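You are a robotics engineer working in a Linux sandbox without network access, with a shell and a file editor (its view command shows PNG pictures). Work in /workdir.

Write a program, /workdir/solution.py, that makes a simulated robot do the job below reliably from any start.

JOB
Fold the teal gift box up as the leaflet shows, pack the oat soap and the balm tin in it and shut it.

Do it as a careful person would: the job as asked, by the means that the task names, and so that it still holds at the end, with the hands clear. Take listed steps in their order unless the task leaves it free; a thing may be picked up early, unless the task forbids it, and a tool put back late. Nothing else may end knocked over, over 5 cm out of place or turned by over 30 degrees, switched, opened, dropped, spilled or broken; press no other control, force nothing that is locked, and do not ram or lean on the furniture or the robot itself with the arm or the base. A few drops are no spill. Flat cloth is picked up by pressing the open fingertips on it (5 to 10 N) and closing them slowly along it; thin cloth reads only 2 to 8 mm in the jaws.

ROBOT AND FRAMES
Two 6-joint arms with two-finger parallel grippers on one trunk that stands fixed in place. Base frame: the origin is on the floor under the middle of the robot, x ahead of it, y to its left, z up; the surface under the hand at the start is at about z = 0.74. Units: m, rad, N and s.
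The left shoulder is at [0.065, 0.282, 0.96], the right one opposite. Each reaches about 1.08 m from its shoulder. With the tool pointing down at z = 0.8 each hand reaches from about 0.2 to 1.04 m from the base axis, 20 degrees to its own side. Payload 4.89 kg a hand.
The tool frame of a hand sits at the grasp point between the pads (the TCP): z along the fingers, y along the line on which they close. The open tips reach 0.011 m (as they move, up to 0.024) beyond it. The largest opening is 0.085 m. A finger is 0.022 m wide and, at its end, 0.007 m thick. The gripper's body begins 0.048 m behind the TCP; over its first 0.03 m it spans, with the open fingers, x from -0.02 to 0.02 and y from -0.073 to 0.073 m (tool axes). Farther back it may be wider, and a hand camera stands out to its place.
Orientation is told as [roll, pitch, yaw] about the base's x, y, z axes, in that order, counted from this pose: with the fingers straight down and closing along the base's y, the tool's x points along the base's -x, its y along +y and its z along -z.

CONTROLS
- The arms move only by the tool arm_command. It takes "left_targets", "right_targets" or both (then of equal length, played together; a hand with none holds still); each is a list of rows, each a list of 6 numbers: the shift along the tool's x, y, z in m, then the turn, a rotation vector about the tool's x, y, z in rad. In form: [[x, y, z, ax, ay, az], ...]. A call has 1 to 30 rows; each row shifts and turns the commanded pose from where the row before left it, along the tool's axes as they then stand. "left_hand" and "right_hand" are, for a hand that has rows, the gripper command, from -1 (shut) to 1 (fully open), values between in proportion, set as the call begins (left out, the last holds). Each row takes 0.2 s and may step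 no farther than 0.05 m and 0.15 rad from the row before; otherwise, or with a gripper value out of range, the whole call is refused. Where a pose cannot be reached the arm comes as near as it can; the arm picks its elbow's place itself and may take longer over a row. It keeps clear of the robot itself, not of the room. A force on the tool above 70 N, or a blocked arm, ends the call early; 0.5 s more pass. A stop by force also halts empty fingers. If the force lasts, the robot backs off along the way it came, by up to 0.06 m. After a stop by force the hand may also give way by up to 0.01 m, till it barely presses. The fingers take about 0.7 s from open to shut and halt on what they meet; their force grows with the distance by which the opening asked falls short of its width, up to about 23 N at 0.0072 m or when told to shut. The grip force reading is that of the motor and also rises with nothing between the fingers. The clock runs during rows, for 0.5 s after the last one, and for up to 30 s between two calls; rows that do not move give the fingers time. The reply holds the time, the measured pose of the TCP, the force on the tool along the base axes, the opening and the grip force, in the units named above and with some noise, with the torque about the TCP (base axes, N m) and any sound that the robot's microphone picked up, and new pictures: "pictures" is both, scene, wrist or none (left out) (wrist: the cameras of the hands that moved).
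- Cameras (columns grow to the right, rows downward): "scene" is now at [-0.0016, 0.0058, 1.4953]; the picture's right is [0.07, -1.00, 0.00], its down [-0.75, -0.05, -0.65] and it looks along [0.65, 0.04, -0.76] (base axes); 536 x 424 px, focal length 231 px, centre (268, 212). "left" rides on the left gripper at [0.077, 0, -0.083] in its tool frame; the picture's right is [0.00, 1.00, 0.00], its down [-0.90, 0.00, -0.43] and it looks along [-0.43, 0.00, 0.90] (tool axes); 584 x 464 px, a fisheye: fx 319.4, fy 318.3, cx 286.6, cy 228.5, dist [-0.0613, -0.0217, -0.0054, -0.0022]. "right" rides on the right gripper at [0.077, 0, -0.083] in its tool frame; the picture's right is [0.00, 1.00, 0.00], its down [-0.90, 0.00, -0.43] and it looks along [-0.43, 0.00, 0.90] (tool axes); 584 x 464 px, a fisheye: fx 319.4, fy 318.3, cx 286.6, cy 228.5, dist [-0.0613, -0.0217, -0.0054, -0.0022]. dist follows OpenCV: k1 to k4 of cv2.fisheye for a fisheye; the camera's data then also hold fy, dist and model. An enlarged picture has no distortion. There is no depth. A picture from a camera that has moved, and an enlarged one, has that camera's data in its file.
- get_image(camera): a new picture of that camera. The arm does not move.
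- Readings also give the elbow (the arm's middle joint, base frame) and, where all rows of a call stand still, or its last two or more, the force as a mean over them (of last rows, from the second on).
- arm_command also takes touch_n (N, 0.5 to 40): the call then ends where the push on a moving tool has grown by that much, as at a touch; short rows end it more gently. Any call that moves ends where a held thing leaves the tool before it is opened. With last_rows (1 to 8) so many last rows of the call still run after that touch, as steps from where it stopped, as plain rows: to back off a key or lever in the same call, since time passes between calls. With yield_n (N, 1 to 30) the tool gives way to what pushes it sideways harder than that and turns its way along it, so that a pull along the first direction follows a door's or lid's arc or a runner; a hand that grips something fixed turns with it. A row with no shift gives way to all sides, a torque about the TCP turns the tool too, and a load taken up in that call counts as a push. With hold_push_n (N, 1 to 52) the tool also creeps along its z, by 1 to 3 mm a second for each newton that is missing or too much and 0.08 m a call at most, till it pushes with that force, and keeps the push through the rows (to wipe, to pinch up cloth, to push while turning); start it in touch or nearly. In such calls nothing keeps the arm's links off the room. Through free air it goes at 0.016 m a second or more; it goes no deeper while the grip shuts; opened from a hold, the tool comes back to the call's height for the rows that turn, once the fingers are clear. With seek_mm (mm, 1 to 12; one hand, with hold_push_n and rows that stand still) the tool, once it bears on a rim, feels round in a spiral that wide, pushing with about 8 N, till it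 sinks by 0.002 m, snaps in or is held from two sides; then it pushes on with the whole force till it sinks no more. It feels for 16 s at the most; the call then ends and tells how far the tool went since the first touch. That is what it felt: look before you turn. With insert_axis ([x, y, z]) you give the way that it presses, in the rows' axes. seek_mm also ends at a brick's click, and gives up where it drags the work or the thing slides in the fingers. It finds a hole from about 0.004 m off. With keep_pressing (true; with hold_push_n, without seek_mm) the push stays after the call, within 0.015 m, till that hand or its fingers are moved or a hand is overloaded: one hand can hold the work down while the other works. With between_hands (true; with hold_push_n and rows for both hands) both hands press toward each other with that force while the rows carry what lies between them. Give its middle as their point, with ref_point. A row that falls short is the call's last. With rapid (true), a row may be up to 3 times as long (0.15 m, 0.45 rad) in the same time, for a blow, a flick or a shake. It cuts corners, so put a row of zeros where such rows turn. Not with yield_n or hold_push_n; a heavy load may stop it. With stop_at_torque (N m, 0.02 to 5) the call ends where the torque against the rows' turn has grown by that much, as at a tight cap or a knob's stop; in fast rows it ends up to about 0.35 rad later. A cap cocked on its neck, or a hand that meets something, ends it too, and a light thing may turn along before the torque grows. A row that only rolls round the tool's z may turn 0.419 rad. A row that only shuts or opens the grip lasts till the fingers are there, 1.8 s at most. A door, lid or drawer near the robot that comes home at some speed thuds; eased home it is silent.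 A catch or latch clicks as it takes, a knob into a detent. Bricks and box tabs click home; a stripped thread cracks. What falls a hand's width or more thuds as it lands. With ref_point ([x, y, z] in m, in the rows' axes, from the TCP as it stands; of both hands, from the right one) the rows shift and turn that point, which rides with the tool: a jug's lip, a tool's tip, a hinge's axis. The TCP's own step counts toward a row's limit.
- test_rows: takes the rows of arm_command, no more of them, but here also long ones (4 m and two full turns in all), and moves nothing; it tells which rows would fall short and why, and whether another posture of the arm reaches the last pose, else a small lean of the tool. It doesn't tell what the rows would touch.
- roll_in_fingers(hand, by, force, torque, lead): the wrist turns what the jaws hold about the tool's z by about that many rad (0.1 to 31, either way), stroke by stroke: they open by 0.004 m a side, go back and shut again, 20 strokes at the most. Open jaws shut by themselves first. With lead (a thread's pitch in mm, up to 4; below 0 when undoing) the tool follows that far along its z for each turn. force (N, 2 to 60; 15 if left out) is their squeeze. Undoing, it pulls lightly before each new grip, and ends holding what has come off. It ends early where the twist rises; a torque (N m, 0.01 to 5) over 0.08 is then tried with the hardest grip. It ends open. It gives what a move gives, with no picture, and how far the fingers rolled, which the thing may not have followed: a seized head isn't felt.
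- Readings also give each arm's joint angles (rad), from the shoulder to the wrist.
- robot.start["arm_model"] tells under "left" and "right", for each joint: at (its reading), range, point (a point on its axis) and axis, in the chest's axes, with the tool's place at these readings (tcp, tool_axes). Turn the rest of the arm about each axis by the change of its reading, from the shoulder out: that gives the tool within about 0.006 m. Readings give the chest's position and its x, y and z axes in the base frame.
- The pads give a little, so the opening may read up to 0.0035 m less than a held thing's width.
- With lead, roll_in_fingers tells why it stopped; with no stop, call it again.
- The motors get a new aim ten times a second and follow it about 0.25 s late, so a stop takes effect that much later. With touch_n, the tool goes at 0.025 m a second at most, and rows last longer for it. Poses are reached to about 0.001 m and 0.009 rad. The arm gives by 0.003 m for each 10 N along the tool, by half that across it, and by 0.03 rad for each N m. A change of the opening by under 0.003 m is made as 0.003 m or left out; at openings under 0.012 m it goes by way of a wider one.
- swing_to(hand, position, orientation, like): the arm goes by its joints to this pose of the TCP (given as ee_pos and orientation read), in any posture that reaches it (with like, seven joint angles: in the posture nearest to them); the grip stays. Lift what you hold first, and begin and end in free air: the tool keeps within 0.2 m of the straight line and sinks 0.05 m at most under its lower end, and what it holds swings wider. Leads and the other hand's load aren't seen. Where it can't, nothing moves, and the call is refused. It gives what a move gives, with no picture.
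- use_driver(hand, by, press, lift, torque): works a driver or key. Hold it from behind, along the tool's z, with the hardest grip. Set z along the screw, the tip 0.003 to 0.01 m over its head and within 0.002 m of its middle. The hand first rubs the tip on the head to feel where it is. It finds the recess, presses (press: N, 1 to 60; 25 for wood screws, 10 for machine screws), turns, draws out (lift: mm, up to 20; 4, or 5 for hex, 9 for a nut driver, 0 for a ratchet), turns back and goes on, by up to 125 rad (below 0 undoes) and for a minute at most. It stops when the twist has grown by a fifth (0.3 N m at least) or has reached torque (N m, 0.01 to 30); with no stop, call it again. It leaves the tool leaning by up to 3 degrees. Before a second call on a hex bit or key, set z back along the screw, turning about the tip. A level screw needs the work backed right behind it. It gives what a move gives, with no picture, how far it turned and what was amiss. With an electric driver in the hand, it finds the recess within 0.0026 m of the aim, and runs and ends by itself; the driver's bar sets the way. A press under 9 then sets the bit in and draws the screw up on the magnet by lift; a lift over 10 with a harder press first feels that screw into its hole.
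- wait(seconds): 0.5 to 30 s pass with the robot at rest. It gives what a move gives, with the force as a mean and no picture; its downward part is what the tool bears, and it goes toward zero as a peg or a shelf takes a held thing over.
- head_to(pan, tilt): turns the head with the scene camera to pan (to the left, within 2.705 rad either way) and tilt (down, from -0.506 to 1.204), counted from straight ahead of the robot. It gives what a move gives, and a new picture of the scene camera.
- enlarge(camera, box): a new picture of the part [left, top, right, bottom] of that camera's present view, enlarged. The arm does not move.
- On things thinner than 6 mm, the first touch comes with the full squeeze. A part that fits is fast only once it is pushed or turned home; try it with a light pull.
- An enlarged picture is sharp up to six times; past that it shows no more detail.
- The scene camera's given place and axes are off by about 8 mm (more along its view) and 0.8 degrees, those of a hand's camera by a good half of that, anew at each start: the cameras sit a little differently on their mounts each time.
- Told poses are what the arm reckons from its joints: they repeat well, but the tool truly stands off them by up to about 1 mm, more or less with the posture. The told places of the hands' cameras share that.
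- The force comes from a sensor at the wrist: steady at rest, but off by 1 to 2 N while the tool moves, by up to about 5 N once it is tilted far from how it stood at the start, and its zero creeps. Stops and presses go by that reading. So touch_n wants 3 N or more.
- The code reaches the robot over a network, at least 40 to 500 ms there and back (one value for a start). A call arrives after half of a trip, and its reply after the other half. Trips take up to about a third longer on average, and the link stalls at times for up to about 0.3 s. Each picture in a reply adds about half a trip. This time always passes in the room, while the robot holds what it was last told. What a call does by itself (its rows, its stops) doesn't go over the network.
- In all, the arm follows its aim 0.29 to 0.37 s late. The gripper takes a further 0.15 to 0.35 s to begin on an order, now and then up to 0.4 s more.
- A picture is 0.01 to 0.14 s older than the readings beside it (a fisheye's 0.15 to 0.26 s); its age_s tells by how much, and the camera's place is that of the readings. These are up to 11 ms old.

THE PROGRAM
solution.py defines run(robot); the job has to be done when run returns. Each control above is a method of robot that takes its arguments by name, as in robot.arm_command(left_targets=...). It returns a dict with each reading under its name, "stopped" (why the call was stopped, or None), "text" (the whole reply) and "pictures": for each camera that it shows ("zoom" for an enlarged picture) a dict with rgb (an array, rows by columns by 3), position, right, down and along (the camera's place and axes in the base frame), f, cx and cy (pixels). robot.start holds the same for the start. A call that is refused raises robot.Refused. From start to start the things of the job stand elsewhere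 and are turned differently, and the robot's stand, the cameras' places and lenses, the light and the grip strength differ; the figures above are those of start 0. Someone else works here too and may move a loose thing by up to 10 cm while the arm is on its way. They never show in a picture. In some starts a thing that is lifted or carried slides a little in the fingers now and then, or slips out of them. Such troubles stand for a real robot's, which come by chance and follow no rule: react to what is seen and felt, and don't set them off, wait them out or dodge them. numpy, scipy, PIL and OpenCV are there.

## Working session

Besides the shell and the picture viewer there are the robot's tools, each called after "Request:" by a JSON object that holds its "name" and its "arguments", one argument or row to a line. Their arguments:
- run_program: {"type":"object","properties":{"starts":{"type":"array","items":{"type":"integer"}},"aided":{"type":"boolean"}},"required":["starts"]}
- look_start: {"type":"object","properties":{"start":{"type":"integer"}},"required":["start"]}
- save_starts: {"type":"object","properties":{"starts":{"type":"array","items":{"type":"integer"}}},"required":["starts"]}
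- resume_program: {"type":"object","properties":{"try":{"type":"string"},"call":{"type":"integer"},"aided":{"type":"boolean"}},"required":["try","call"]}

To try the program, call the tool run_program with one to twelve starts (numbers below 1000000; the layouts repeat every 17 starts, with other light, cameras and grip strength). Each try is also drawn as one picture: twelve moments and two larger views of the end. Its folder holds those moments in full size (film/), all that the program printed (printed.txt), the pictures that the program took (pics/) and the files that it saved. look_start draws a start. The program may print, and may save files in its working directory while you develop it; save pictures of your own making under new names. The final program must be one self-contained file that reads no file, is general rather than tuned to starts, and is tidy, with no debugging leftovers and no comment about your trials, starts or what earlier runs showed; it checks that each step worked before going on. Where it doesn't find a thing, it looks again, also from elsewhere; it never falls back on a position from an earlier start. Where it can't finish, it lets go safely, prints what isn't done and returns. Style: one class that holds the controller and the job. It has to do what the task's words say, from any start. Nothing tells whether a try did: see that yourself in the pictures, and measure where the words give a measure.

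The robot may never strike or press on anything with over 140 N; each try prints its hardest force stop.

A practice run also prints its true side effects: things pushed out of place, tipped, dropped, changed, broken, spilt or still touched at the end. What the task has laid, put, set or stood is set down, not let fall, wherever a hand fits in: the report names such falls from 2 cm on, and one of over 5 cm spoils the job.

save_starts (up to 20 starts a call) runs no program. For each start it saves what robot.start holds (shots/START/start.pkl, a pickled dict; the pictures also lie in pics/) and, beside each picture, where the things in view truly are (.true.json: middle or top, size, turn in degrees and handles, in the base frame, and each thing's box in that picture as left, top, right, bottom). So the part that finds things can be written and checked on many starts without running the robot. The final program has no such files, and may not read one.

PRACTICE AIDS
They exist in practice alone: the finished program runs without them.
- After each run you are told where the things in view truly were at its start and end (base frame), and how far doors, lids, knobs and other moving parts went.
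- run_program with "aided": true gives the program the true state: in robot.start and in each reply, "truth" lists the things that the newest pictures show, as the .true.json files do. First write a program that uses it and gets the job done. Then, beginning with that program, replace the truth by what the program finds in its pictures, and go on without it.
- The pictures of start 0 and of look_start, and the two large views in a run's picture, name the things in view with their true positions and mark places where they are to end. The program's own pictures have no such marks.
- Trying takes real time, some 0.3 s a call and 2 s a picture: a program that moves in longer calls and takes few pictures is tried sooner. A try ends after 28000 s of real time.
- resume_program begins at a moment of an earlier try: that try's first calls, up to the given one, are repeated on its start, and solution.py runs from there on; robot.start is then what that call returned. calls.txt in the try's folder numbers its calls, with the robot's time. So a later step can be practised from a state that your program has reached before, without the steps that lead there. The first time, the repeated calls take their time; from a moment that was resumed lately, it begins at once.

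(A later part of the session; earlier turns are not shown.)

```bash
cd /workdir; ls; ls dev; cat dev/lib.py
```

```text
dev
pics
runs
shots
solution.py
start0
e1.py
e10.py
e11.py
e12.py
e13.py
e2.py
e3.py
e4.py
e5.py
e6.py
e7.py
e8.py
e9.py
geo.py
job.py
lib.py
mk.sh
o2.py
o3.py
o4.py
opt.py
sh.py
vis.py
import numpy as np, cv2
from scipy.spatial.transform import Rotation as Rot
np.set_printoptions(precision=1, suppress=True, linewidth=200)
DOWN = np.diag([-1.0, 1.0, -1.0])
def rz(d): return Rot.from_euler('z', d, degrees=True).as_matrix()
def ry(d): return Rot.from_euler('y', d, degrees=True).as_matrix()
def rx(d): return Rot.from_euler('x', d, degrees=True).as_matrix()
def V(*a): return np.array(a, float)

def f(v,n=1): return '('+','.join(f'{x:.{n}f}' for x in v)+')'
class Dev:
    """positions in mm; box frame: X right, Y toward lid, Z up from the table"""
    def __init__(s, robot):
        s.robot = robot; s.r = robot.start; s.n = 0; s.truth = {}; s.last = []
        s.note(robot.start)
        s.cmd = {h: s.meas(h) for h in ('left', 'right')}
        s.O = V(0, 0, 740); s.B = np.eye(3); s.zero = {'left': 0, 'right': 0}
    def note(s, r):
        if 'left_ee_pos' in r: s.r = r
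        if 'scene' in (r.get('pictures') or {}): s.scene = r['pictures']['scene']
        if r.get('truth'):
            s.seen = [t['name'] for t in r['truth']]
            for t in r['truth']: s.truth[t['name']] = t
        return r
    def call(s, name, **k):
        s.n += 1
        return s.note(getattr(s.robot, name)(**k))
    def meas(s, h):
        return np.array(s.r[h + '_ee_pos']) * 1000, Rot.from_euler('xyz', s.r[h + '_orientation']).as_matrix() @ DOWN
    def force(s, h): return s.B.T @ (np.array(s.r.get(h + '_mean force', s.r[h + '_contact_force'])) - s.zero[h])
    def tare(s):
        s.call('wait', seconds=0.6)
        s.zero = {h: np.array(s.r.get(h + '_mean force', s.r[h + '_contact_force'])) for h in s.cmd}
    def frame_truth(s):
        b = s.truth['teal gift box']
        s.O = V(b['centre'][0] * 1000, b['centre'][1] * 1000, 740); s.B = rz(b['yaw'])
        l, r = (s.truth.get(f'teal gift box {k} inner wall') for k in ('left', 'right'))
        if l and r and abs(l['now']) + abs(r['now']) < 2:
            v = np.array(r['pivot']) - l['pivot']; s.B = rz(np.degrees(np.arctan2(v[1], v[0])))
    def W(s, p, R): return s.O + s.B @ np.array(p, float), s.B @ R
    def loc(s, h):
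        p, R = s.meas(h); return s.B.T @ (p - s.O)
    def angles(s):
        ab = lambda n: ''.join(w[0] for w in n[14:].split()).upper() if len(n[14:].split()) > 1 else n[14:]
        b = s.truth['teal gift box']
        return ' '.join(f"{ab(n)}={s.truth[n]['now']:.0f}" for n in sorted(s.seen) if 'now' in s.truth[n] and abs(s.truth[n]['now'])>2.5) + f" |{f(s.B.T @ (np.array(b['centre'])*1000 - s.O),0)} y{b['yaw']:.0f} t{b['tilt']}"
    def log(s, tag, ang=False):
        print(f"[{s.n}] {tag}: "+' '.join(f"{h[0].upper()}{f(s.loc(h),0)} F{f(s.force(h),0)} w{s.r[h+'_grip_width']*1000:.0f}" for h in s.last), (s.r.get('stopped') or '')[:46], [l for l in s.r['text'].split('\n') if 'sound' in l or 'hear' in l or 'micro' in l] or '', s.angles() if ang else '')
    def go(s, left=None, right=None, step=40, turn=0.13, grip={}, **k):
        """left/right: lists of world poses (p, R)"""
        paths = {h: p for h, p in (('left', left), ('right', right)) if p is not None}
        paths = {h: ([p] if isinstance(p, tuple) else list(p)) for h, p in paths.items()}
        n = max(len(p) for p in paths.values())
        for p in paths.values(): p += [p[-1]] * (n - len(p))
        s.last = list(paths); cur = dict(s.cmd); seq = {h: [] for h in paths}
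        for i in range(n):
            m = 1
            for h in paths:
                p, R = paths[h][i]
                m = max(m, int(np.ceil(np.linalg.norm(p - cur[h][0]) / step - 1e-6)), int(np.ceil(Rot.from_matrix(cur[h][1].T @ R).magnitude() / turn - 1e-6)))
            for h in paths:
                p, R = paths[h][i]; p0, R0 = cur[h]; w = Rot.from_matrix(R0.T @ R).as_rotvec()
                seq[h] += [(p0 + (p - p0) * j / m, R0 @ Rot.from_rotvec(w * j / m).as_matrix()) for j in range(1, m + 1)]
                cur[h] = (p, R)
        N = len(next(iter(seq.values())))
        pics = k.pop('pictures', None)
        for a in range(0, N, 30):
            args = dict(k)
            for h in paths:
                rows = []; p0, R0 = s.cmd[h]
                for p, R in seq[h][a:a + 30]:
                    rows.append([*(R0.T @ (p - p0) / 1000).tolist(), *Rot.from_matrix(R0.T @ R).as_rotvec().tolist()]); p0, R0 = p, R
                args[h + '_targets'] = rows; s.cmd[h] = (p0, R0)
                if h in grip: args[h + '_hand'] = float(np.clip(grip[h] / 42.5 - 1, -1, 1))
            if pics and a + 30 >= N: args['pictures'] = pics
            r = s.call('arm_command', **args)
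            off = max(np.linalg.norm(s.meas(h)[0] - s.cmd[h][0]) for h in paths)
            if off > 14 and not r['stopped']: print('OFF', round(off), [l for l in r['text'].split('\n') if ':' not in l[:22] or 'row' in l][:3])
            if r['stopped'] or off > 14:
                for h in paths: s.cmd[h] = s.meas(h)
                break
        return r
    def zoom(s, p=(0, 30, 40), half=50):
        c = s.scene
        d = (s.O + s.B @ np.array(p, float)) / 1000 - c['position']
        u = c['cx'] + c['f'] * d @ c['right'] / (d @ c['along']); v = c['cy'] + c['f'] * d @ c['down'] / (d @ c['along'])
        return s.call('enlarge', camera='scene', box=[int(u - half), int(v - half * .79), int(u + half), int(v + half * .79)])
    def tip(s, p, R, ext=24):
        return s.W(np.array(p, float) - R[:, 2] * ext, R)
    def see(s, tag='', **k):
        s.call('get_image', camera='scene'); s.log(tag, True)
T0 = rz(90) @ DOWN
def pad(p, R, side, w=85):
    """TCP position that puts the inner tip edge of the finger on tool side (+1/-1 along y) at p"""
    return np.array(p, float) - R @ V(0, side * w / 2, ext(w))
def ext(w):
    return -32.7 + np.sqrt(57 ** 2 - (w / 2 - 5.5) ** 2)
def cs(a): return np.cos(np.radians(a)), np.sin(np.radians(a))
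import sys
class Tee:
    def __init__(s): s.f = open('log.txt', 'w')
    def write(s, t): s.f.write(t); s.f.flush()
    def flush(s): pass
def quiet(): sys.stdout = Tee()
def tool(cam, lean=0, toward=0):
    c, s = cs(toward)
    return Rot.from_rotvec(V(-s, c, 0) * np.radians(lean)).as_matrix() @ rz(cam - 180) @ DOWN
def mirror_pose(pose):
    p, R = pose; return p * V(-1, 1, 1), np.diag([-1., 1, 1]) @ R @ np.diag([1., -1, 1])
def at_tip(p, R, w=0): return np.array(p, float) - R[:, 2] * ext(w), R
def at_pad(p, R, w, out, depth=0):
    """pad face of the finger lying toward `out`, `depth` behind its tip, at p"""
    side = np.sign(R[:, 1] @ out)
    return np.array(p, float) - R @ V(0, side * w / 2, ext(w) - depth), R
def swing(hinge, out, r, a, lift=0):
    c, s = cs(a); return np.array(hinge, float) + out * (r * c + lift * s) + V(0, 0, r * s - lift * c)

X, Y, Z = np.eye(3)
def hand(s): return 'right' if s > 0 else 'left'
class Job(Dev):
    """poses are written for the right hand; s=-1 mirrors them for the left"""
    def mv(d, s, poses, w=None, **k):
        poses = [poses] if isinstance(poses, tuple) else poses
        h = hand(s)
        return d.go(**{h: [d.W(*(p if s > 0 else mirror_pose(p))) for p in poses]}, grip={} if w is None else {h: w}, **k)
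    def here(d, s):
        p, R = d.cmd[hand(s)]; pose = d.B.T @ (p - d.O), d.B.T @ R
        return pose if s > 0 else mirror_pose(pose)
    def F(d, s): return d.force(hand(s)) * V(s, 1, 1)
    def up(d, s, dz, **k):
        p, R = d.here(s); return d.mv(s, (p + Z * dz, R), **k)
    def back(d, s, dist, **k):
        p, R = d.here(s); return d.mv(s, (p - R[:, 2] * dist, R), **k)
    def hold(d, s, x, y, R, high=110, depth=8):
        drop = 11 * abs(R[2, 0]) * .5 + 7 * abs(R[2, 1])
        d.mv(s, [at_tip((x, y, high), R)], w=0)
        d.mv(s, [at_tip((x, y, 12 + drop), R)], step=30)
        d.mv(s, [at_tip((x, y, 3 + drop - depth), R)], step=4)
    def pry(d, s, edge, n, hinge, out, cam, force, amax, da, high=60, w=60, lean=6, follow=0, grow=0):
        """edge: point on the edge, n: its normal"""
        edge = V(*edge, 0); n = V(*n, 0); hinge = V(*hinge, 1.5); ax = np.cross(V(*out, 0), Z)
        R = tool(cam, lean, np.degrees(np.arctan2(n[1], n[0]))); P = lambda g, z: at_pad(edge + n * g + Z * z, R, w, n)
        d.mv(s, P(9, high), w=w)
        d.mv(s, [P(9, 10), P(9, 4), P(9, 2)]); d.tare(); z = 2
        while z > -4 and d.F(s)[2] < 2.5:
            z -= 1; d.mv(s, [P(9, z)] * 3)
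        z += d.F(s)[2] / 4.5 + .3
        d.mv(s, [P(7, z)] * 3); F0 = d.F(s) @ n; g = 1; F = 0
        while F < 1.5 and g > -8:
            g -= 2; d.mv(s, [P(g, z)] * 3); F = d.F(s) @ n - F0
        g -= max(0, force - F) / 1.4
        p0 = edge + n * g + Z * z
        Q = lambda a: Rot.from_rotvec(ax * np.radians(a)).as_matrix()
        arc = [at_pad(hinge + Q(a) @ (p0 - n * grow * a / amax - hinge), Q(a * follow) @ R, w, n) for a in np.arange(0, amax + .1, da)]
        d.mv(s, arc[:1] + arc, step=49, turn=.149); d.look(f'pried z={z:.1f} g={g:.1f} F={F:.1f}')
        p, Rl = arc[-1]
        d.mv(s, [(p + n * 14, Rl), P(14, p[2])]); d.look('rel')
    def look(d, tag=''):
        d.zoom(); d.log(tag, True)
    def dwell(d, t=10): d.call('wait', seconds=t)
def fw_path(w=45):
    H = V(65, -54, 1.5)
    P = lambda p, l: at_pad(p, tool(0, l, -90), w, -Y)
    return [P((65, -128, 25), 30), P((65, -124, 4.5), 30), P((65, -111, 4.5), 30)] + [P(swing(H, -Y, r, a, 1.5), l) for a, r, l in ((15, 55, 30), (30, 52, 30), (45, 50, 30), (60, 48, 30), (75, 47, 30), (90, 46, 30), (105, 46, 30), (120, 46, 30), (130, 46, 30), (142, 46, 30), (151, 46, 30))]
def bw_path(angs, w=45, x=97):
    H = V(x, 54, 1.5)
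    return [at_pad(swing(H, Y, 145, a, 1.5), ry(15) @ tool(0, l, 90), w, Y) for a, l in angs]

def do_fw(d):
    d.hold(-1, 0, 28, tool(0, 20, 30), depth=10)
    d.pry(1, (25, -115.5), (0, -1), (25, -54), (0, -1), 0, 8, 36, 9)
    d.mv(1, fw_path(), w=45, step=20); d.dwell(); d.look('fw')
    d.mv(1, fw_path()[-2:4:-1]); d.up(1, 70); d.look('fw rel')
    d.up(-1, 100); d.frame_truth()
def do_bw(d):
    d.hold(-1, 20, -12, tool(-90, 10, 0), depth=10)
    d.mv(1, at_tip((120, 0, 150), tool(0)))
    n = V(.327, .945)
    d.pry(1, (100, 208.8), n, (100, 54), (0, 1), -19, 5, 36, 6)
    p = bw_path([(3, 20)])[0]
    d.mv(1, [(p[0] + Y * 25 + Z * 30, p[1]), (p[0] + Y * 25, p[1]), p] + bw_path([(a, 20) for a in range(10, 81, 10)]), w=45, step=25); d.dwell(5); d.look('bw80')
    d.mv(1, bw_path([(a, 20) for a in range(70, 29, -10)])); d.look('bw rel')
    d.up(-1, 110); d.frame_truth(); d.hold(-1, 185, 0, tool(-90, 15, 0))
    path = bw_path([(40, 20), (50, 20), (60, 20), (70, 20), (80, 20), (90, 18), (100, 15), (110, 10), (120, 5), (130, 0), (140, 0), (149, 0)])
    d.mv(1, path, step=25); d.dwell(); d.look('bw136')
    d.mv(1, path[-2:2:-1]); p, R = d.here(1); d.mv(1, (p + X * 90 + Z * 30, R)); d.look('bw rel')
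def ear_path(k, emax=156):   # k=-1 front, +1 back
    out = []
    for e in (-22, 0, 25, 50, 75, 100, 120, 137, emax):
        c, n = cs(e); r = 35
        if k > 0:
            toward = np.interp(e, [0, 75, 150], [10, -25, -60]); R = tool(toward - np.interp(e, [0, 150], [0, 30]), np.interp(e, [0, 75, 150], [45, 35, 20]), toward)
        else:
            R = tool(-90, 12, -20)
        nrm = V(n, k * c, 0); z = 19
        off = 1.5 + 11 * abs(nrm @ R[:, 0]) * .8 + 13 * abs(nrm @ R[:, 1])
        out.append(at_tip(V(90 + r * c, k * (54 + 2 - r * n), z) + nrm * off, R))
    return out
def side_path():
    H0 = V(93.3, -3, 1.5); H1 = V(90, -3, 64.5); T = lambda l: tool(-90, l, 0)
    def upper(p, l, w):
        R = T(l); return at_pad(V(*p) + R[:, 1] * np.sign(R[0, 1]) * 7, R, w, -X)
    A = [upper((240, -3, 25), 35, 0), upper((236, -3, 9.5), 35, 0), upper((216, -3, 9.5), 35, 0)]
    A += [upper(swing(H0, X, r, a, 1.5), l, 0) for a, r, l in ((12, 118, 38), (25, 114, 42), (40, 110, 46), (55, 108, 50), (65, 108, 50))]
    B = [upper(swing(H0, X, r, a, 1.5), 50, 50) for a, r in ((65, 108), (78, 96), (90, 86))]
    B += [upper((74, -3, 86), 48, 50), upper((56, -3, 86), 44, 50)]
    B += [at_pad((95.3, -3, z), T(l), 50, X) for z, l in ((48, 38), (47, 30), (46, 20), (43, 12), (38, 5), (32, 2))]
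    return A, B
HOLD = tool(-50, 8, -30)
def do_ears(d, s):
    for k in (1, -1):
        path = ear_path(k); p, R = path[0]
        d.mv(s, [(p + X * 90 + Z * 90, R), (p + X * 45 + Z * 20, R) if k > 0 else (p + Z * 60, R)], w=0)
        d.mv(s, path, step=20); d.dwell(8); d.look(f'ear{k}')
        d.mv(s, path[-2:2:-1]); d.back(s, 70); d.look('rel')
TS = lambda l: tool(-90, l, 0)
def upper(x, z, l, w=0):
    R = TS(l); return at_pad(V(x, -3, z) + R[:, 1] * np.sign(R[0, 1]) * 7, R, w, -X)
def polar(r, a, l, w=0):
    p = swing((93.3, 0, 1.5), X, r, a, 1.5); return upper(p[0], p[2], l, w)
def side_raise(d, s):
    d.mv(s, [upper(242, 65, 35)] * 3, w=0)
    d.mv(s, [upper(240, 25, 35), upper(236, 10, 35), upper(212, 10, 35)] + [polar(r, a, l) for a, r, l in ((15, 116, 38), (30, 114, 42), (45, 113, 45), (60, 113, 45), (75, 113, 45), (90, 113, 45), (103, 113, 45))], step=20); d.dwell(4); d.look('A')
    d.mv(s, [polar(113, a, 50) for a in (85, 65, 45)] + [polar(100, 25, 55)]); d.look('rel')
def side_crease(d, s):
    d.mv(s, [polar(52, a, l) for a, l in ((30, 55), (45, 55), (60, 50), (75, 40), (89, 30))], step=15); d.look('OW')
    d.mv(s, [upper(94.5, 66, 30), upper(93, 78, 25), upper(86, 79, 15), upper(79, 75, 0)], step=8); d.look('knee')
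    for z in (71, 67, 63, 60):
        d.mv(s, [upper(79, z, 0)] * 2); d.look(f'z{z}')
    d.dwell(5)
    d.mv(s, [upper(80, 76, 0), upper(100, 90, 10), upper(140, 90, 30), upper(190, 70, 50)]); d.look('rel')
def side_roll(d, s):
    low = lambda x, z, l, w=50: at_pad((x, -3, z), TS(l), w, X)
    d.mv(s, [low(200, 35, 55)] * 3, w=50)
    d.mv(s, [low(150, 32, 55), low(125, 42, 52), low(108, 48, 48), low(95.3, 50, 44)], step=15); d.look('B0')
    d.mv(s, [low(95.3, z, l) for z, l in ((48, 38), (47, 30), (46, 20))], step=15); d.look('B1')
    d.mv(s, [low(95.3, z, l) for z, l in ((43, 12), (38, 5), (32, 2))], step=15); d.look('B2')
    for w in (36, 22, 0):
        d.mv(s, [at_pad((95.3, -3, 30), tool(-90), max(w, 10), X)] * 4, w=w); d.look(f'w{w}')
    d.mv(s, [d.here(s)] * 4, w=40); d.look('open')
    d.up(s, 80); d.look('up')

def do_side(d, s):
    d.pry(s, (208, -47.7), (0, -1), (93.3, 0), (1, 0), 0, 4, 36, 7.2, high=100, w=70, follow=.6, grow=2)
    d.mv(s, [at_tip((230, -60, 100), TS(10))]); d.mv(s, [upper(242, 65, 35)] * 3, w=0)
    d.mv(s, [upper(240, 25, 35), upper(236, 10, 35), upper(212, 10, 35)] + [polar(r, a, l) for a, r, l in ((15, 116, 38), (30, 114, 42), (45, 113, 46), (60, 112, 50))], step=20); d.look('A')
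    d.mv(s, [polar(112, 60, 50, 50)] * 3 + [polar(110, a, 50, 50) for a in (75, 90)], w=50, step=15); d.look('B0')
    arm = lambda t: swing((91.8, 0, 64.5), X, 45, 90 + t, 1.5)
    d.mv(s, [upper(*arm(t)[::2], 50, 50) for t in (15, 30)], step=15); d.look('B1')
    low = lambda x, z, l, w=50: at_pad((x, -3, z), TS(l), w, X)
    d.mv(s, [low(95.3, z, l) for z, l in ((56, 46), (54, 38), (51, 30))], step=15); d.look('B2')
    d.mv(s, [low(95.3, z, l) for z, l in ((48, 20), (43, 12))], step=15); d.look('B3')
    d.mv(s, [low(95.3, z, l) for z, l in ((38, 5), (32, 2))], step=15); d.look('B4')
    for w in (36, 22, 0):
        d.mv(s, [at_pad((95.3, -3, 30), tool(-90), max(w, 10), X)] * 4, w=w); d.look(f'w{w}')
    d.mv(s, [d.here(s)] * 4, w=40)
    d.up(s, 80); d.look('up')
```

```bash
cd /workdir/dev; cat job.py; echo -------; cat e12.py; echo ------; cat e13.py; echo -----; cat geo.py
```

```text
def find_edge(d):
    pts = []
    for h, y in (('left', 200), ('right', -200)):
        R = DOWN; P = lambda x, z: at_tip((x, y, 740 + z), R)
        d.go(**{h: [P(380, 120), P(380, 30)]}, grip={h: 0})
        d.go(**{h: P(380, -10)}, touch_n=4); d.log('down')
        d.go(**{h: P(700, -10)}, touch_n=4); d.log('edge')
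        p = d.meas(h)[0]; pts.append(p[:2] + (11, 0))
        d.go(**{h: [P(p[0] - 10, -10), P(p[0] - 10, 120)]})
    print('edge', pts); return pts
def drag(d, O, yaw, press=3.5):
    piv = V(0, 50, 0); B1 = rz(yaw); c0 = d.O + d.B @ piv; c1 = V(*O, 740) + B1 @ piv
    th = np.degrees(Rot.from_matrix(B1 @ d.B.T).as_rotvec()[2])
    def P(s, t, z):
        Q = rz(th * (t - .5)); return at_tip(c0 + (c1 - c0) * t + Q @ V(0, -85 * s, z), Q @ DOWN)
    both = lambda l: dict(left=[P(-1, *a) for a in l], right=[P(1, *a) for a in l])
    d.go(**both([(0, 80)]), grip={'left': 0, 'right': 0}); d.go(**both([(0, 10)])); d.go(**both([(0, 3 - press)]), step=5); d.log('pressed')
    n = int(max(np.linalg.norm(c1 - c0) / 15, abs(th) / 5)) + 1
    d.go(**both([(t, 3 - press) for t in np.arange(1, n + 1) / n])); d.log('dragged')
    d.go(**both([(1, 8), (1, 100)])); d.O, d.B = V(*O, 740), B1; d.see('drag'); d.frame_truth()
def do_bw1(d):
    R = tool(-90, 10, 0)
    d.mv(-1, [at_tip((35, -103, 60), R), at_tip((35, -103, 10), R)], w=0)
    d.mv(1, [at_tip((150, 200, 100), tool(0))], w=45)
    p = bw_path([(1.5, 20)])[0]
    d.mv(1, [(p[0] + Y * 35 + Z * 30, p[1]), (p[0] + Y * 35, p[1])])
    d.mv(-1, at_tip((35, -103, -9), R), step=5); d.look('tipped')
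    d.mv(1, p); d.mv(-1, [at_tip((35, -103, 10), R)], step=5); d.up(-1, 30); d.look('let')
    d.hold(-1, 20, -8, tool(-90, 10, 0), high=40, depth=9)
    d.mv(1, bw_path([(a, 20) for a in range(10, 81, 10)]), step=25); d.dwell(5); d.look('bw80')
    d.mv(1, bw_path([(a, 20) for a in range(70, 19, -10)])); p, R = d.here(1); d.mv(1, [(p + X * 70, R), (p + X * 70 + Z * 100, R)]); d.look('bw rel')
    d.up(-1, 40); d.frame_truth()
def do_fw(d):
    d.hold(-1, 5, 28, tool(0, 20, 30), high=40, depth=9)
    H = V(65, -54, 1.5); P = lambda p, l: at_pad(p, tool(0, l, -90), 14, Y)
    d.mv(1, [P((100, -135, 120), 40), P((65, -135, -18), 40)], w=0)
    path = [P((65, -102, -18), 40)] + [P(swing(H, -Y, r, a, 1.5), l) for a, r, l in ((0, 48, 40), (20, 48, 40), (40, 48, 38), (60, 47, 35), (80, 46, 30), (100, 46, 30), (120, 46, 30), (135, 46, 30), (151, 46, 30))]
    d.mv(1, path, step=20); d.dwell(); d.look('fw')
    d.mv(1, path[-2:3:-1]); d.up(1, 90); d.look('fw rel')
    d.up(-1, 100); d.frame_truth()
def do_bw2(d):
    d.hold(-1, 185, 0, tool(-90, 15, 0))
    path = bw_path([(25, 20), (40, 20), (50, 20), (60, 20), (70, 20), (80, 20), (90, 18), (100, 15), (110, 10), (120, 5), (130, 0), (140, 0), (149, 0)])
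    p, R = path[0]; d.mv(1, [(p + X * 70 + Z * 100, R), (p + X * 70, R)], w=45)
    d.mv(1, path, step=25); d.dwell(); d.look('bw149')
    d.mv(1, path[-2:3:-1]); p, R = d.here(1); d.mv(1, (p + X * 90 + Z * 30, R)); d.look('bw rel')
    d.up(-1, 110); d.frame_truth()
def side_lift(d, s):
    P = lambda p: at_pad(p, tool(0, 30, -90), 14, Y)
    H = V(93.3, -46, 1.5); Q = lambda a: P(swing(H, X, 85, a, 0) - Z * 22)
    d.mv(s, [P((178, -85, 100)), P((178, -66, -32)), P((178, -46, -32))], w=0)
    d.mv(s, [Q(a) for a in (0, 12, 24, 36, 48)], step=15); d.look('lift')
    d.mv(s, [Q(a) for a in (30, 10)]); p, R = d.here(s); d.mv(s, [(p - Y * 25, R), (p - Y * 25 + Z * 90, R)]); d.look('rel')
def side_roll(d, s):
    d.mv(s, [upper(245, 100, 40), upper(245, 15, 40), upper(212, 15, 40)] + [polar(r, a, l) for a, r, l in ((15, 116, 40), (30, 114, 42), (45, 113, 46), (60, 112, 50))], step=25); d.look('A')
    d.mv(s, [polar(112, 60, 50, 50)] * 3 + [polar(110, a, 50, 50) for a in (75, 90)], w=50, step=15); d.look('B0')
    arm = lambda t: swing((91.8, 0, 64.5), X, 45, 90 + t, 1.5)
    d.mv(s, [upper(*arm(t)[::2], 50, 50) for t in (15, 30)], step=15); d.look('B1')
    low = lambda x, z, l, w=50: at_pad((x, -3, z), TS(l), w, X)
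    d.mv(s, [low(95.3, z, l) for z, l in ((56, 46), (54, 38), (51, 30))], step=15); d.look('B2')
    d.mv(s, [low(95.3, z, l) for z, l in ((48, 20), (43, 12))], step=15); d.look('B3')
    d.mv(s, [low(95.3, z, l) for z, l in ((38, 5), (32, 2))], step=15); d.look('B4')
    for w in (36, 22, 0):
        d.mv(s, [at_pad((95.3, -3, 30), tool(-90), max(w, 10), X)] * 4, w=w); d.look(f'w{w}')
    d.mv(s, [d.here(s)] * 4, w=40)
    d.up(s, 80); d.look('up')
-------
def run(robot):
    d = Job(robot); d.frame_truth()
    a, b = find_edge(d); yaw = np.degrees(np.arctan2(*(b - a)[::-1]))
    drag(d, (a + b) / 2 + (rz(yaw) @ V(0, 30, 0))[:2], yaw)
    do_bw1(d); do_fw(d); do_bw2(d)
    d.hold(-1,30,0,HOLD,depth=10)
    do_ears(d,1); d.frame_truth()
    side_lift(d,1); side_roll(d,1)
------
def run(robot):
    d = Job(robot); d.call('get_image',camera='scene'); d.frame_truth()
    side_lift(d,1); side_roll(d,1)
-----
"""offline geometry: gripper, arm, box panels, renderer"""
import numpy as np, cv2, pickle
from scipy.spatial import cKDTree
from PIL import Image
from lib import *
def boxpts(lo,hi,res=2.5):
    ax=[np.linspace(a,b,max(2,int(np.ceil((b-a)/res))+1)) for a,b in zip(lo,hi)]
    G=np.stack(np.meshgrid(*ax,indexing='ij'),-1); m=np.ones(G.shape[:3],bool); m[1:-1,1:-1,1:-1]=False
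    return G[m]
def link(a,b,r,hx):
    a,b=np.array(a,float),np.array(b,float); L=np.linalg.norm(b-a); u=(b-a)/L; n=V(-u[1],u[0])
    P=boxpts((-hx,-r,-r*.7),(hx,r,L+r*.7))
    return np.c_[P[:,0],a+P[:,1:2]*n+P[:,2:3]*u]
def cyl(a,b,r,res=4):
    a,b=np.array(a,float),np.array(b,float); L=np.linalg.norm(b-a); u=(b-a)/L
    n=np.cross(u,V(.3,.5,.81)); n/=np.linalg.norm(n); m=np.cross(u,n); out=[]
    for t,rr in [(t,r) for t in np.arange(0,L+res,res)]+[(t,q) for t in (0,L) for q in np.arange(res,r,res)]:
        an=np.arange(0,2*np.pi,res/rr); out.append(a+u*min(t,L)+rr*(np.outer(np.cos(an),n)+np.outer(np.sin(an),m)))
    return np.vstack(out)
_gc={}
def gripper(w):
    w=round(w)
    if w in _gc: return _gc[w]
    e=-32.7+np.sqrt(57**2-(w/2-5.5)**2); h=w/2; G={}
    dj=(np.interp(w,[0,40,85],[58,64,62]),np.interp(w,[0,40,85],[-68,-78,-86]))
    for s,n in ((1,'+'),(-1,'-')):
        M=V(1,s,1)
        G['pad'+n]=boxpts((-11,h,e-38),(11,h+7,e),1.5)*M
        G['back'+n]=boxpts((-7.5,h+7,e-44),(7.5,h+13,e-7),2)*M
        G['knuck'+n]=np.vstack([link((h+7.5,e-45),(h+26,e-51),6,13),link((h+7.5,e-45),(13,-78),6.5,16)])*M
        G['coup'+n]=np.vstack([link((h+26,e-51),dj,6,13),link(dj,(35,-85),6,6)])*M
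    G['body']=np.vstack([boxpts((-19,-19,-62),(19,19,-48),3),boxpts((-19,-32,-75),(19,32,-62),3),boxpts((-20,-43,-97),(20,43,-75),3),cyl((0,0,-96),(0,0,-190),39)])
    G['cam']=np.vstack([boxpts((-13,-15,-26),(13,15,0),3)@ry(-25.5).T+V(77,0,-83),cyl((70,0,-108),(38,0,-122),7)])
    G['block']=boxpts((-56,-18,-124),(-30,18,-80),3)
    _gc[w]=G; return G
# ---- arms
AM=pickle.load(open('/workdir/shots/16/start.pkl','rb'))['arm_model']
def fk(h,q,pts=False):
    m=AM[h]; R=np.eye(3); t=V(0,0,960); P=[]
    for i in range(7):
        p=np.array(m['point'][i])*1000; P.append((R@p+t,R@np.array(m['axis'][i])))
        if i==2: continue
        a=np.array(m['axis'][i]); Q=Rot.from_rotvec(a/np.linalg.norm(a)*(q[i]-m['at'][i])).as_matrix()
        t=t+R@(p-Q@p); R=R@Q
    p=R@(np.array(m['tcp'])*1000)+t; T=R@np.array(m['tool_axes']).T
    return (p,T,P) if pts else (p,T)
def ik(h,p,R,q0=None):
    q=np.array(AM[h]['at'] if q0 is None else q0,float); lo,hi=np.array(AM[h]['range']).T
    for it in range(60):
        pp,T,P=fk(h,q,True); e=np.r_[p-pp,200*Rot.from_matrix(R@T.T).as_rotvec()]
        if np.linalg.norm(e)<.3: break
        J=np.array([np.r_[np.cross(a,pp-c),200*a] for c,a in P]).T
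        dq=J.T@np.linalg.solve(J@J.T+np.eye(6)*30,e); q=np.clip(q+dq/max(1,np.abs(dq).max()/.3),lo,hi)
    return q,np.linalg.norm(e)
def armpts(h,q):
    p,T,P=fk(h,q,True); w2,a5=P[5]; w1,a4=P[4]; el=P[3][0]; z=T[:,2]; c=p-z*242
    u=(c-w2)/np.linalg.norm(c-w2); v=(w2-w1)/np.linalg.norm(w2-w1)
    return {'w3':cyl(p-z*190,c-z*58,40,6),'w2':cyl(w2-u*58,c,40,6),'w1':cyl(w1-v*55,w2,40,6),'fore':cyl(el,w1,42,8)}
# ---- box
def mirror(poly): return [(-x,y) for x,y in poly]
PAN={'base':(None,None,None,[(-93,-54),(93,-54),(93,54),(-93,54)]),
 'FW':('base',(0,-54),(-1,0),[(-90,-54),(90,-54),(90,-116),(-90,-116)]),
 'BW':('base',(0,54),(1,0),[(-90,54),(90,54),(90,117),(-90,117)]),
 'lid':('BW',(0,117),(1,0),[(-82,117),(82,117),(82,221.5),(-82,221.5)]),
 'TF':('lid',(0,221.5),(1,0),[(-77,221.5),(77,221.5),(77,263),(72,272),(63,277),(-63,277),(-72,272),(-77,263)])}
for n,s in (('R',1),('L',-1)):
    m=(lambda p:p) if s>0 else mirror
    PAN[n+'FE']=('FW',(s*90,0),(0,-s),m([(90,-57),(133,-57),(137.5,-61),(137.5,-97),(113,-112),(90,-114)]))
    PAN[n+'BE']=('BW',(s*90,0),(0,-s),m([(90,57),(133,57),(137.5,61),(137.5,97),(113,112),(90,114)]))
    PAN[n+'OW']=('base',(s*93.3,0),(0,-s),m([(93.3,-55),(156.3,-55),(156.3,55),(93.3,55)]))
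    PAN[n+'WT']=(n+'OW',(s*156.3,0),(0,-s),m([(156.3,-50),(163,-50),(163,50),(156.3,50)]))
    PAN[n+'IW']=(n+'WT',(s*163,0),(0,-s),m([(163,-50),(223.5,-47),(223.5,47),(163,50)]))
    PAN[n+'LW']=('lid',(s*82,0),(0,-s),m([(82,121),(95,123),(112,135),(126,152),(134,175),(134,197),(82,215)]))
def panel_T(ang):
    T={}
    for n,(par,piv,ax,poly) in PAN.items():
        if par is None: T[n]=(np.eye(3),V(0,0,1.5)); continue
        R,t=T[par]; Q=Rot.from_rotvec(V(*ax,0)*np.radians(ang.get(n,0))).as_matrix(); p=V(*piv,0)
        T[n]=(R@Q,t+R@(p-Q@p))
    return T
def polydist(poly,P):
    A=np.array(poly,float); B=np.roll(A,-1,0); E=B-A
    D=P[:,None,:2]-A; t=np.clip((D*E).sum(-1)/(E*E).sum(-1),0,1)
    d=np.linalg.norm(D-t[...,None]*E,axis=-1).min(1); cr=E[:,0]*D[...,1]-E[:,1]*D[...,0]
    d=np.where((cr>=0).all(1)|(cr<=0).all(1),-d,d); z=np.abs(P[:,2])-1.5
    return np.where((d<0)&(z<0),np.maximum(d,z),np.hypot(np.maximum(d,0),np.maximum(z,0)))
_pp={}
def panel_pts(n,res=1.2):
    if n not in _pp:
        A=np.array(PAN[n][3]); G=np.stack(np.meshgrid(np.arange(A[:,0].min(),A[:,0].max()+res,res),np.arange(A[:,1].min(),A[:,1].max()+res,res),[0]),-1).reshape(-1,3)
        d=polydist(PAN[n][3],G); G=G[d<=0]; _pp[n]=(G,d[d<=0]>-1.2)
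    return _pp[n]
def hand_parts(pose,w): return {k:P@pose[1].T+pose[0] for k,P in gripper(w).items()}
def near(hands,ang,lim=4):
    """hands: {name:(pose in box frame,w)} -> list of close pairs"""
    T=panel_T(ang); out=[]; H={h:hand_parts(*v) for h,v in hands.items()}
    for h,parts in H.items():
        for k,P in parts.items():
            if P[:,2].min()<lim: out.append((f'{h[0]}.{k}','table',P[:,2].min()))
            for n,(R,t) in T.items():
                Q=(P-t)@R; Q=Q[np.abs(Q[:,2])<lim+1.5]
                if len(Q):
                    d=polydist(PAN[n][3],Q).min()
                    if d<lim: out.append((f'{h[0]}.{k}',n,d))
    if len(H)==2:
        a,b=H.values(); tr=cKDTree(np.vstack(list(b.values())))
        d,k=min((tr.query(P)[0].min(),k) for k,P in a.items())
        if d<25: out.append((k,'otherhand',d))
    return ' '.join(f'{a}:{b}={d:.0f}' for a,b,d in out)
def render(hands,ang,az=-60,el=30,c=(0,0,60),span=360,size=420,extra=[],label=''):
    T=panel_T(ang); Ps=[];Cs=[]
    v=V(cs(el)[0]*cs(az)[0],cs(el)[0]*cs(az)[1],cs(el)[1]); r=V(-cs(az)[1],cs(az)[0],0); u=np.cross(v,r)
    for n,(R,t) in T.items():
        G,e=panel_pts(n); sh=.55+.45*abs(R[:,2]@V(.3,-.5,.8)); col=np.tile((V(40,170,170) if R[:,2]@v>0 else V(60,190,110))*sh,(len(G),1)); col[e]=(0,50,50)
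        Ps.append(G@R.T+t); Cs.append(col)
    for h,val in hands.items():
        for k,P in hand_parts(*val).items():
            b=V(220,90,90) if h[0]=='l' else V(90,110,230); b=V(240,220,60) if k[:3]=='pad' else b*{'c':.7,'b':1,'k':.85}[k[0]]
            Ps.append(P); dd=P@v; Cs.append(np.outer(.6+.4*(dd-dd.min())/(np.ptp(dd)+1e-9),b))
    for P in extra: Ps.append(P); dd=P@v; Cs.append(np.outer(.5+.5*(dd-dd.min())/(np.ptp(dd)+1e-9),V(180,180,180)))
    P=np.vstack(Ps)-c; C=np.vstack(Cs); o=np.argsort(P@v); P,C=P[o],C[o]; k=size/span
    x=(P@r*k+size/2).astype(int); y=(size/2-P@u*k).astype(int); im=np.full((size+4,size+4,3),255,'u1'); m=(x>=0)&(x<size)&(y>=0)&(y<size); x,y,C=x[m],y[m],C[m]
    n=max(2,min(4,int(2.2*k))); dx,dy=[a.ravel() for a in np.meshgrid(range(n),range(n))]
    im[(y[:,None]+dy).ravel(),(x[:,None]+dx).ravel()]=np.repeat(C,n*n,0)
    cv2.putText(im,label,(4,14),0,.45,(200,0,0)); return im
def grid(ims,cols,out='/workdir/pics/g.png'):
    ims=ims+[np.full_like(ims[0],255)]*(-len(ims)%cols)
    Image.fromarray(np.vstack([np.hstack(ims[i:i+cols]) for i in range(0,len(ims),cols)])).save(out)
def kids(n): return [n]+[k for c,v in PAN.items() if v[0]==n for k in kids(c)]
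def push(pose,w,ang,joint,amax=178):
    P=np.vstack([v for k,v in hand_parts(pose,w).items() if k not in('cam','block')]); P=P[((P-pose[0])@pose[1][:,2])>-100]
    while ang.get(joint,0)<amax:
        T=panel_T(ang); d=1
        for n in kids(joint):
            Q=(P-T[n][1])@T[n][0]; Q=Q[np.abs(Q[:,2])<1.5]
            if len(Q): d=min(d,polydist(PAN[n][3],Q).min())
        if d>-0.3: break
        ang[joint]=ang.get(joint,0)+1
    return ang
def interp(a,b,t): return a[0]+(b[0]-a[0])*t, a[1]@Rot.from_rotvec(Rot.from_matrix(a[1].T@b[1]).as_rotvec()*t).as_matrix()
def world(pose,x,y=0): return V(x,y,740)+rz(-90)@pose[0], rz(-90)@pose[1]
def trace(path,w,ang,joint,other=None,h='right',lim=8,show=None,xs=(520,700),**view):
    ang=dict(ang); ims=[]; q={}
    for i,pose in enumerate(path):
        wi=w[i] if isinstance(w,list) else w
        if joint:
            n=1 if i==0 else int(np.linalg.norm(pose[0]-path[i-1][0])/1.5)+2
            for t in np.arange(1,n+1)/n: push(interp(path[max(i-1,0)],pose,t),wi,ang,joint)
        H={h[0]:(pose,wi)}
        if other: H['l' if h=='right' else 'r']=other
        bad=''
        for x in xs:
            if x not in q:
                for s in (0,-2,2):
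                    q0=np.array(AM[h]['at']); q0[6]=s; q[x],e=ik(h,*world(pose,x),q0)
                    if e<1: break
            else: q[x],e=ik(h,*world(pose,x),q[x])
            if e>1: bad+=f' UNREACH{x}:{e:.0f}'
        txt=' '.join(t for t in near(H,ang,lim).split() if not(other and t.startswith(('l.pad','l.back') if h=='right' else ('r.pad','r.back')) and t.split(':')[1][:4] in('tabl','base')))
        print(i,ang.get(joint),txt,bad,f'q7={q[xs[0]][6]:.1f}')
        if show and i in show: ims.append(render(H,ang,label=str(i),**view))
    return ims
```

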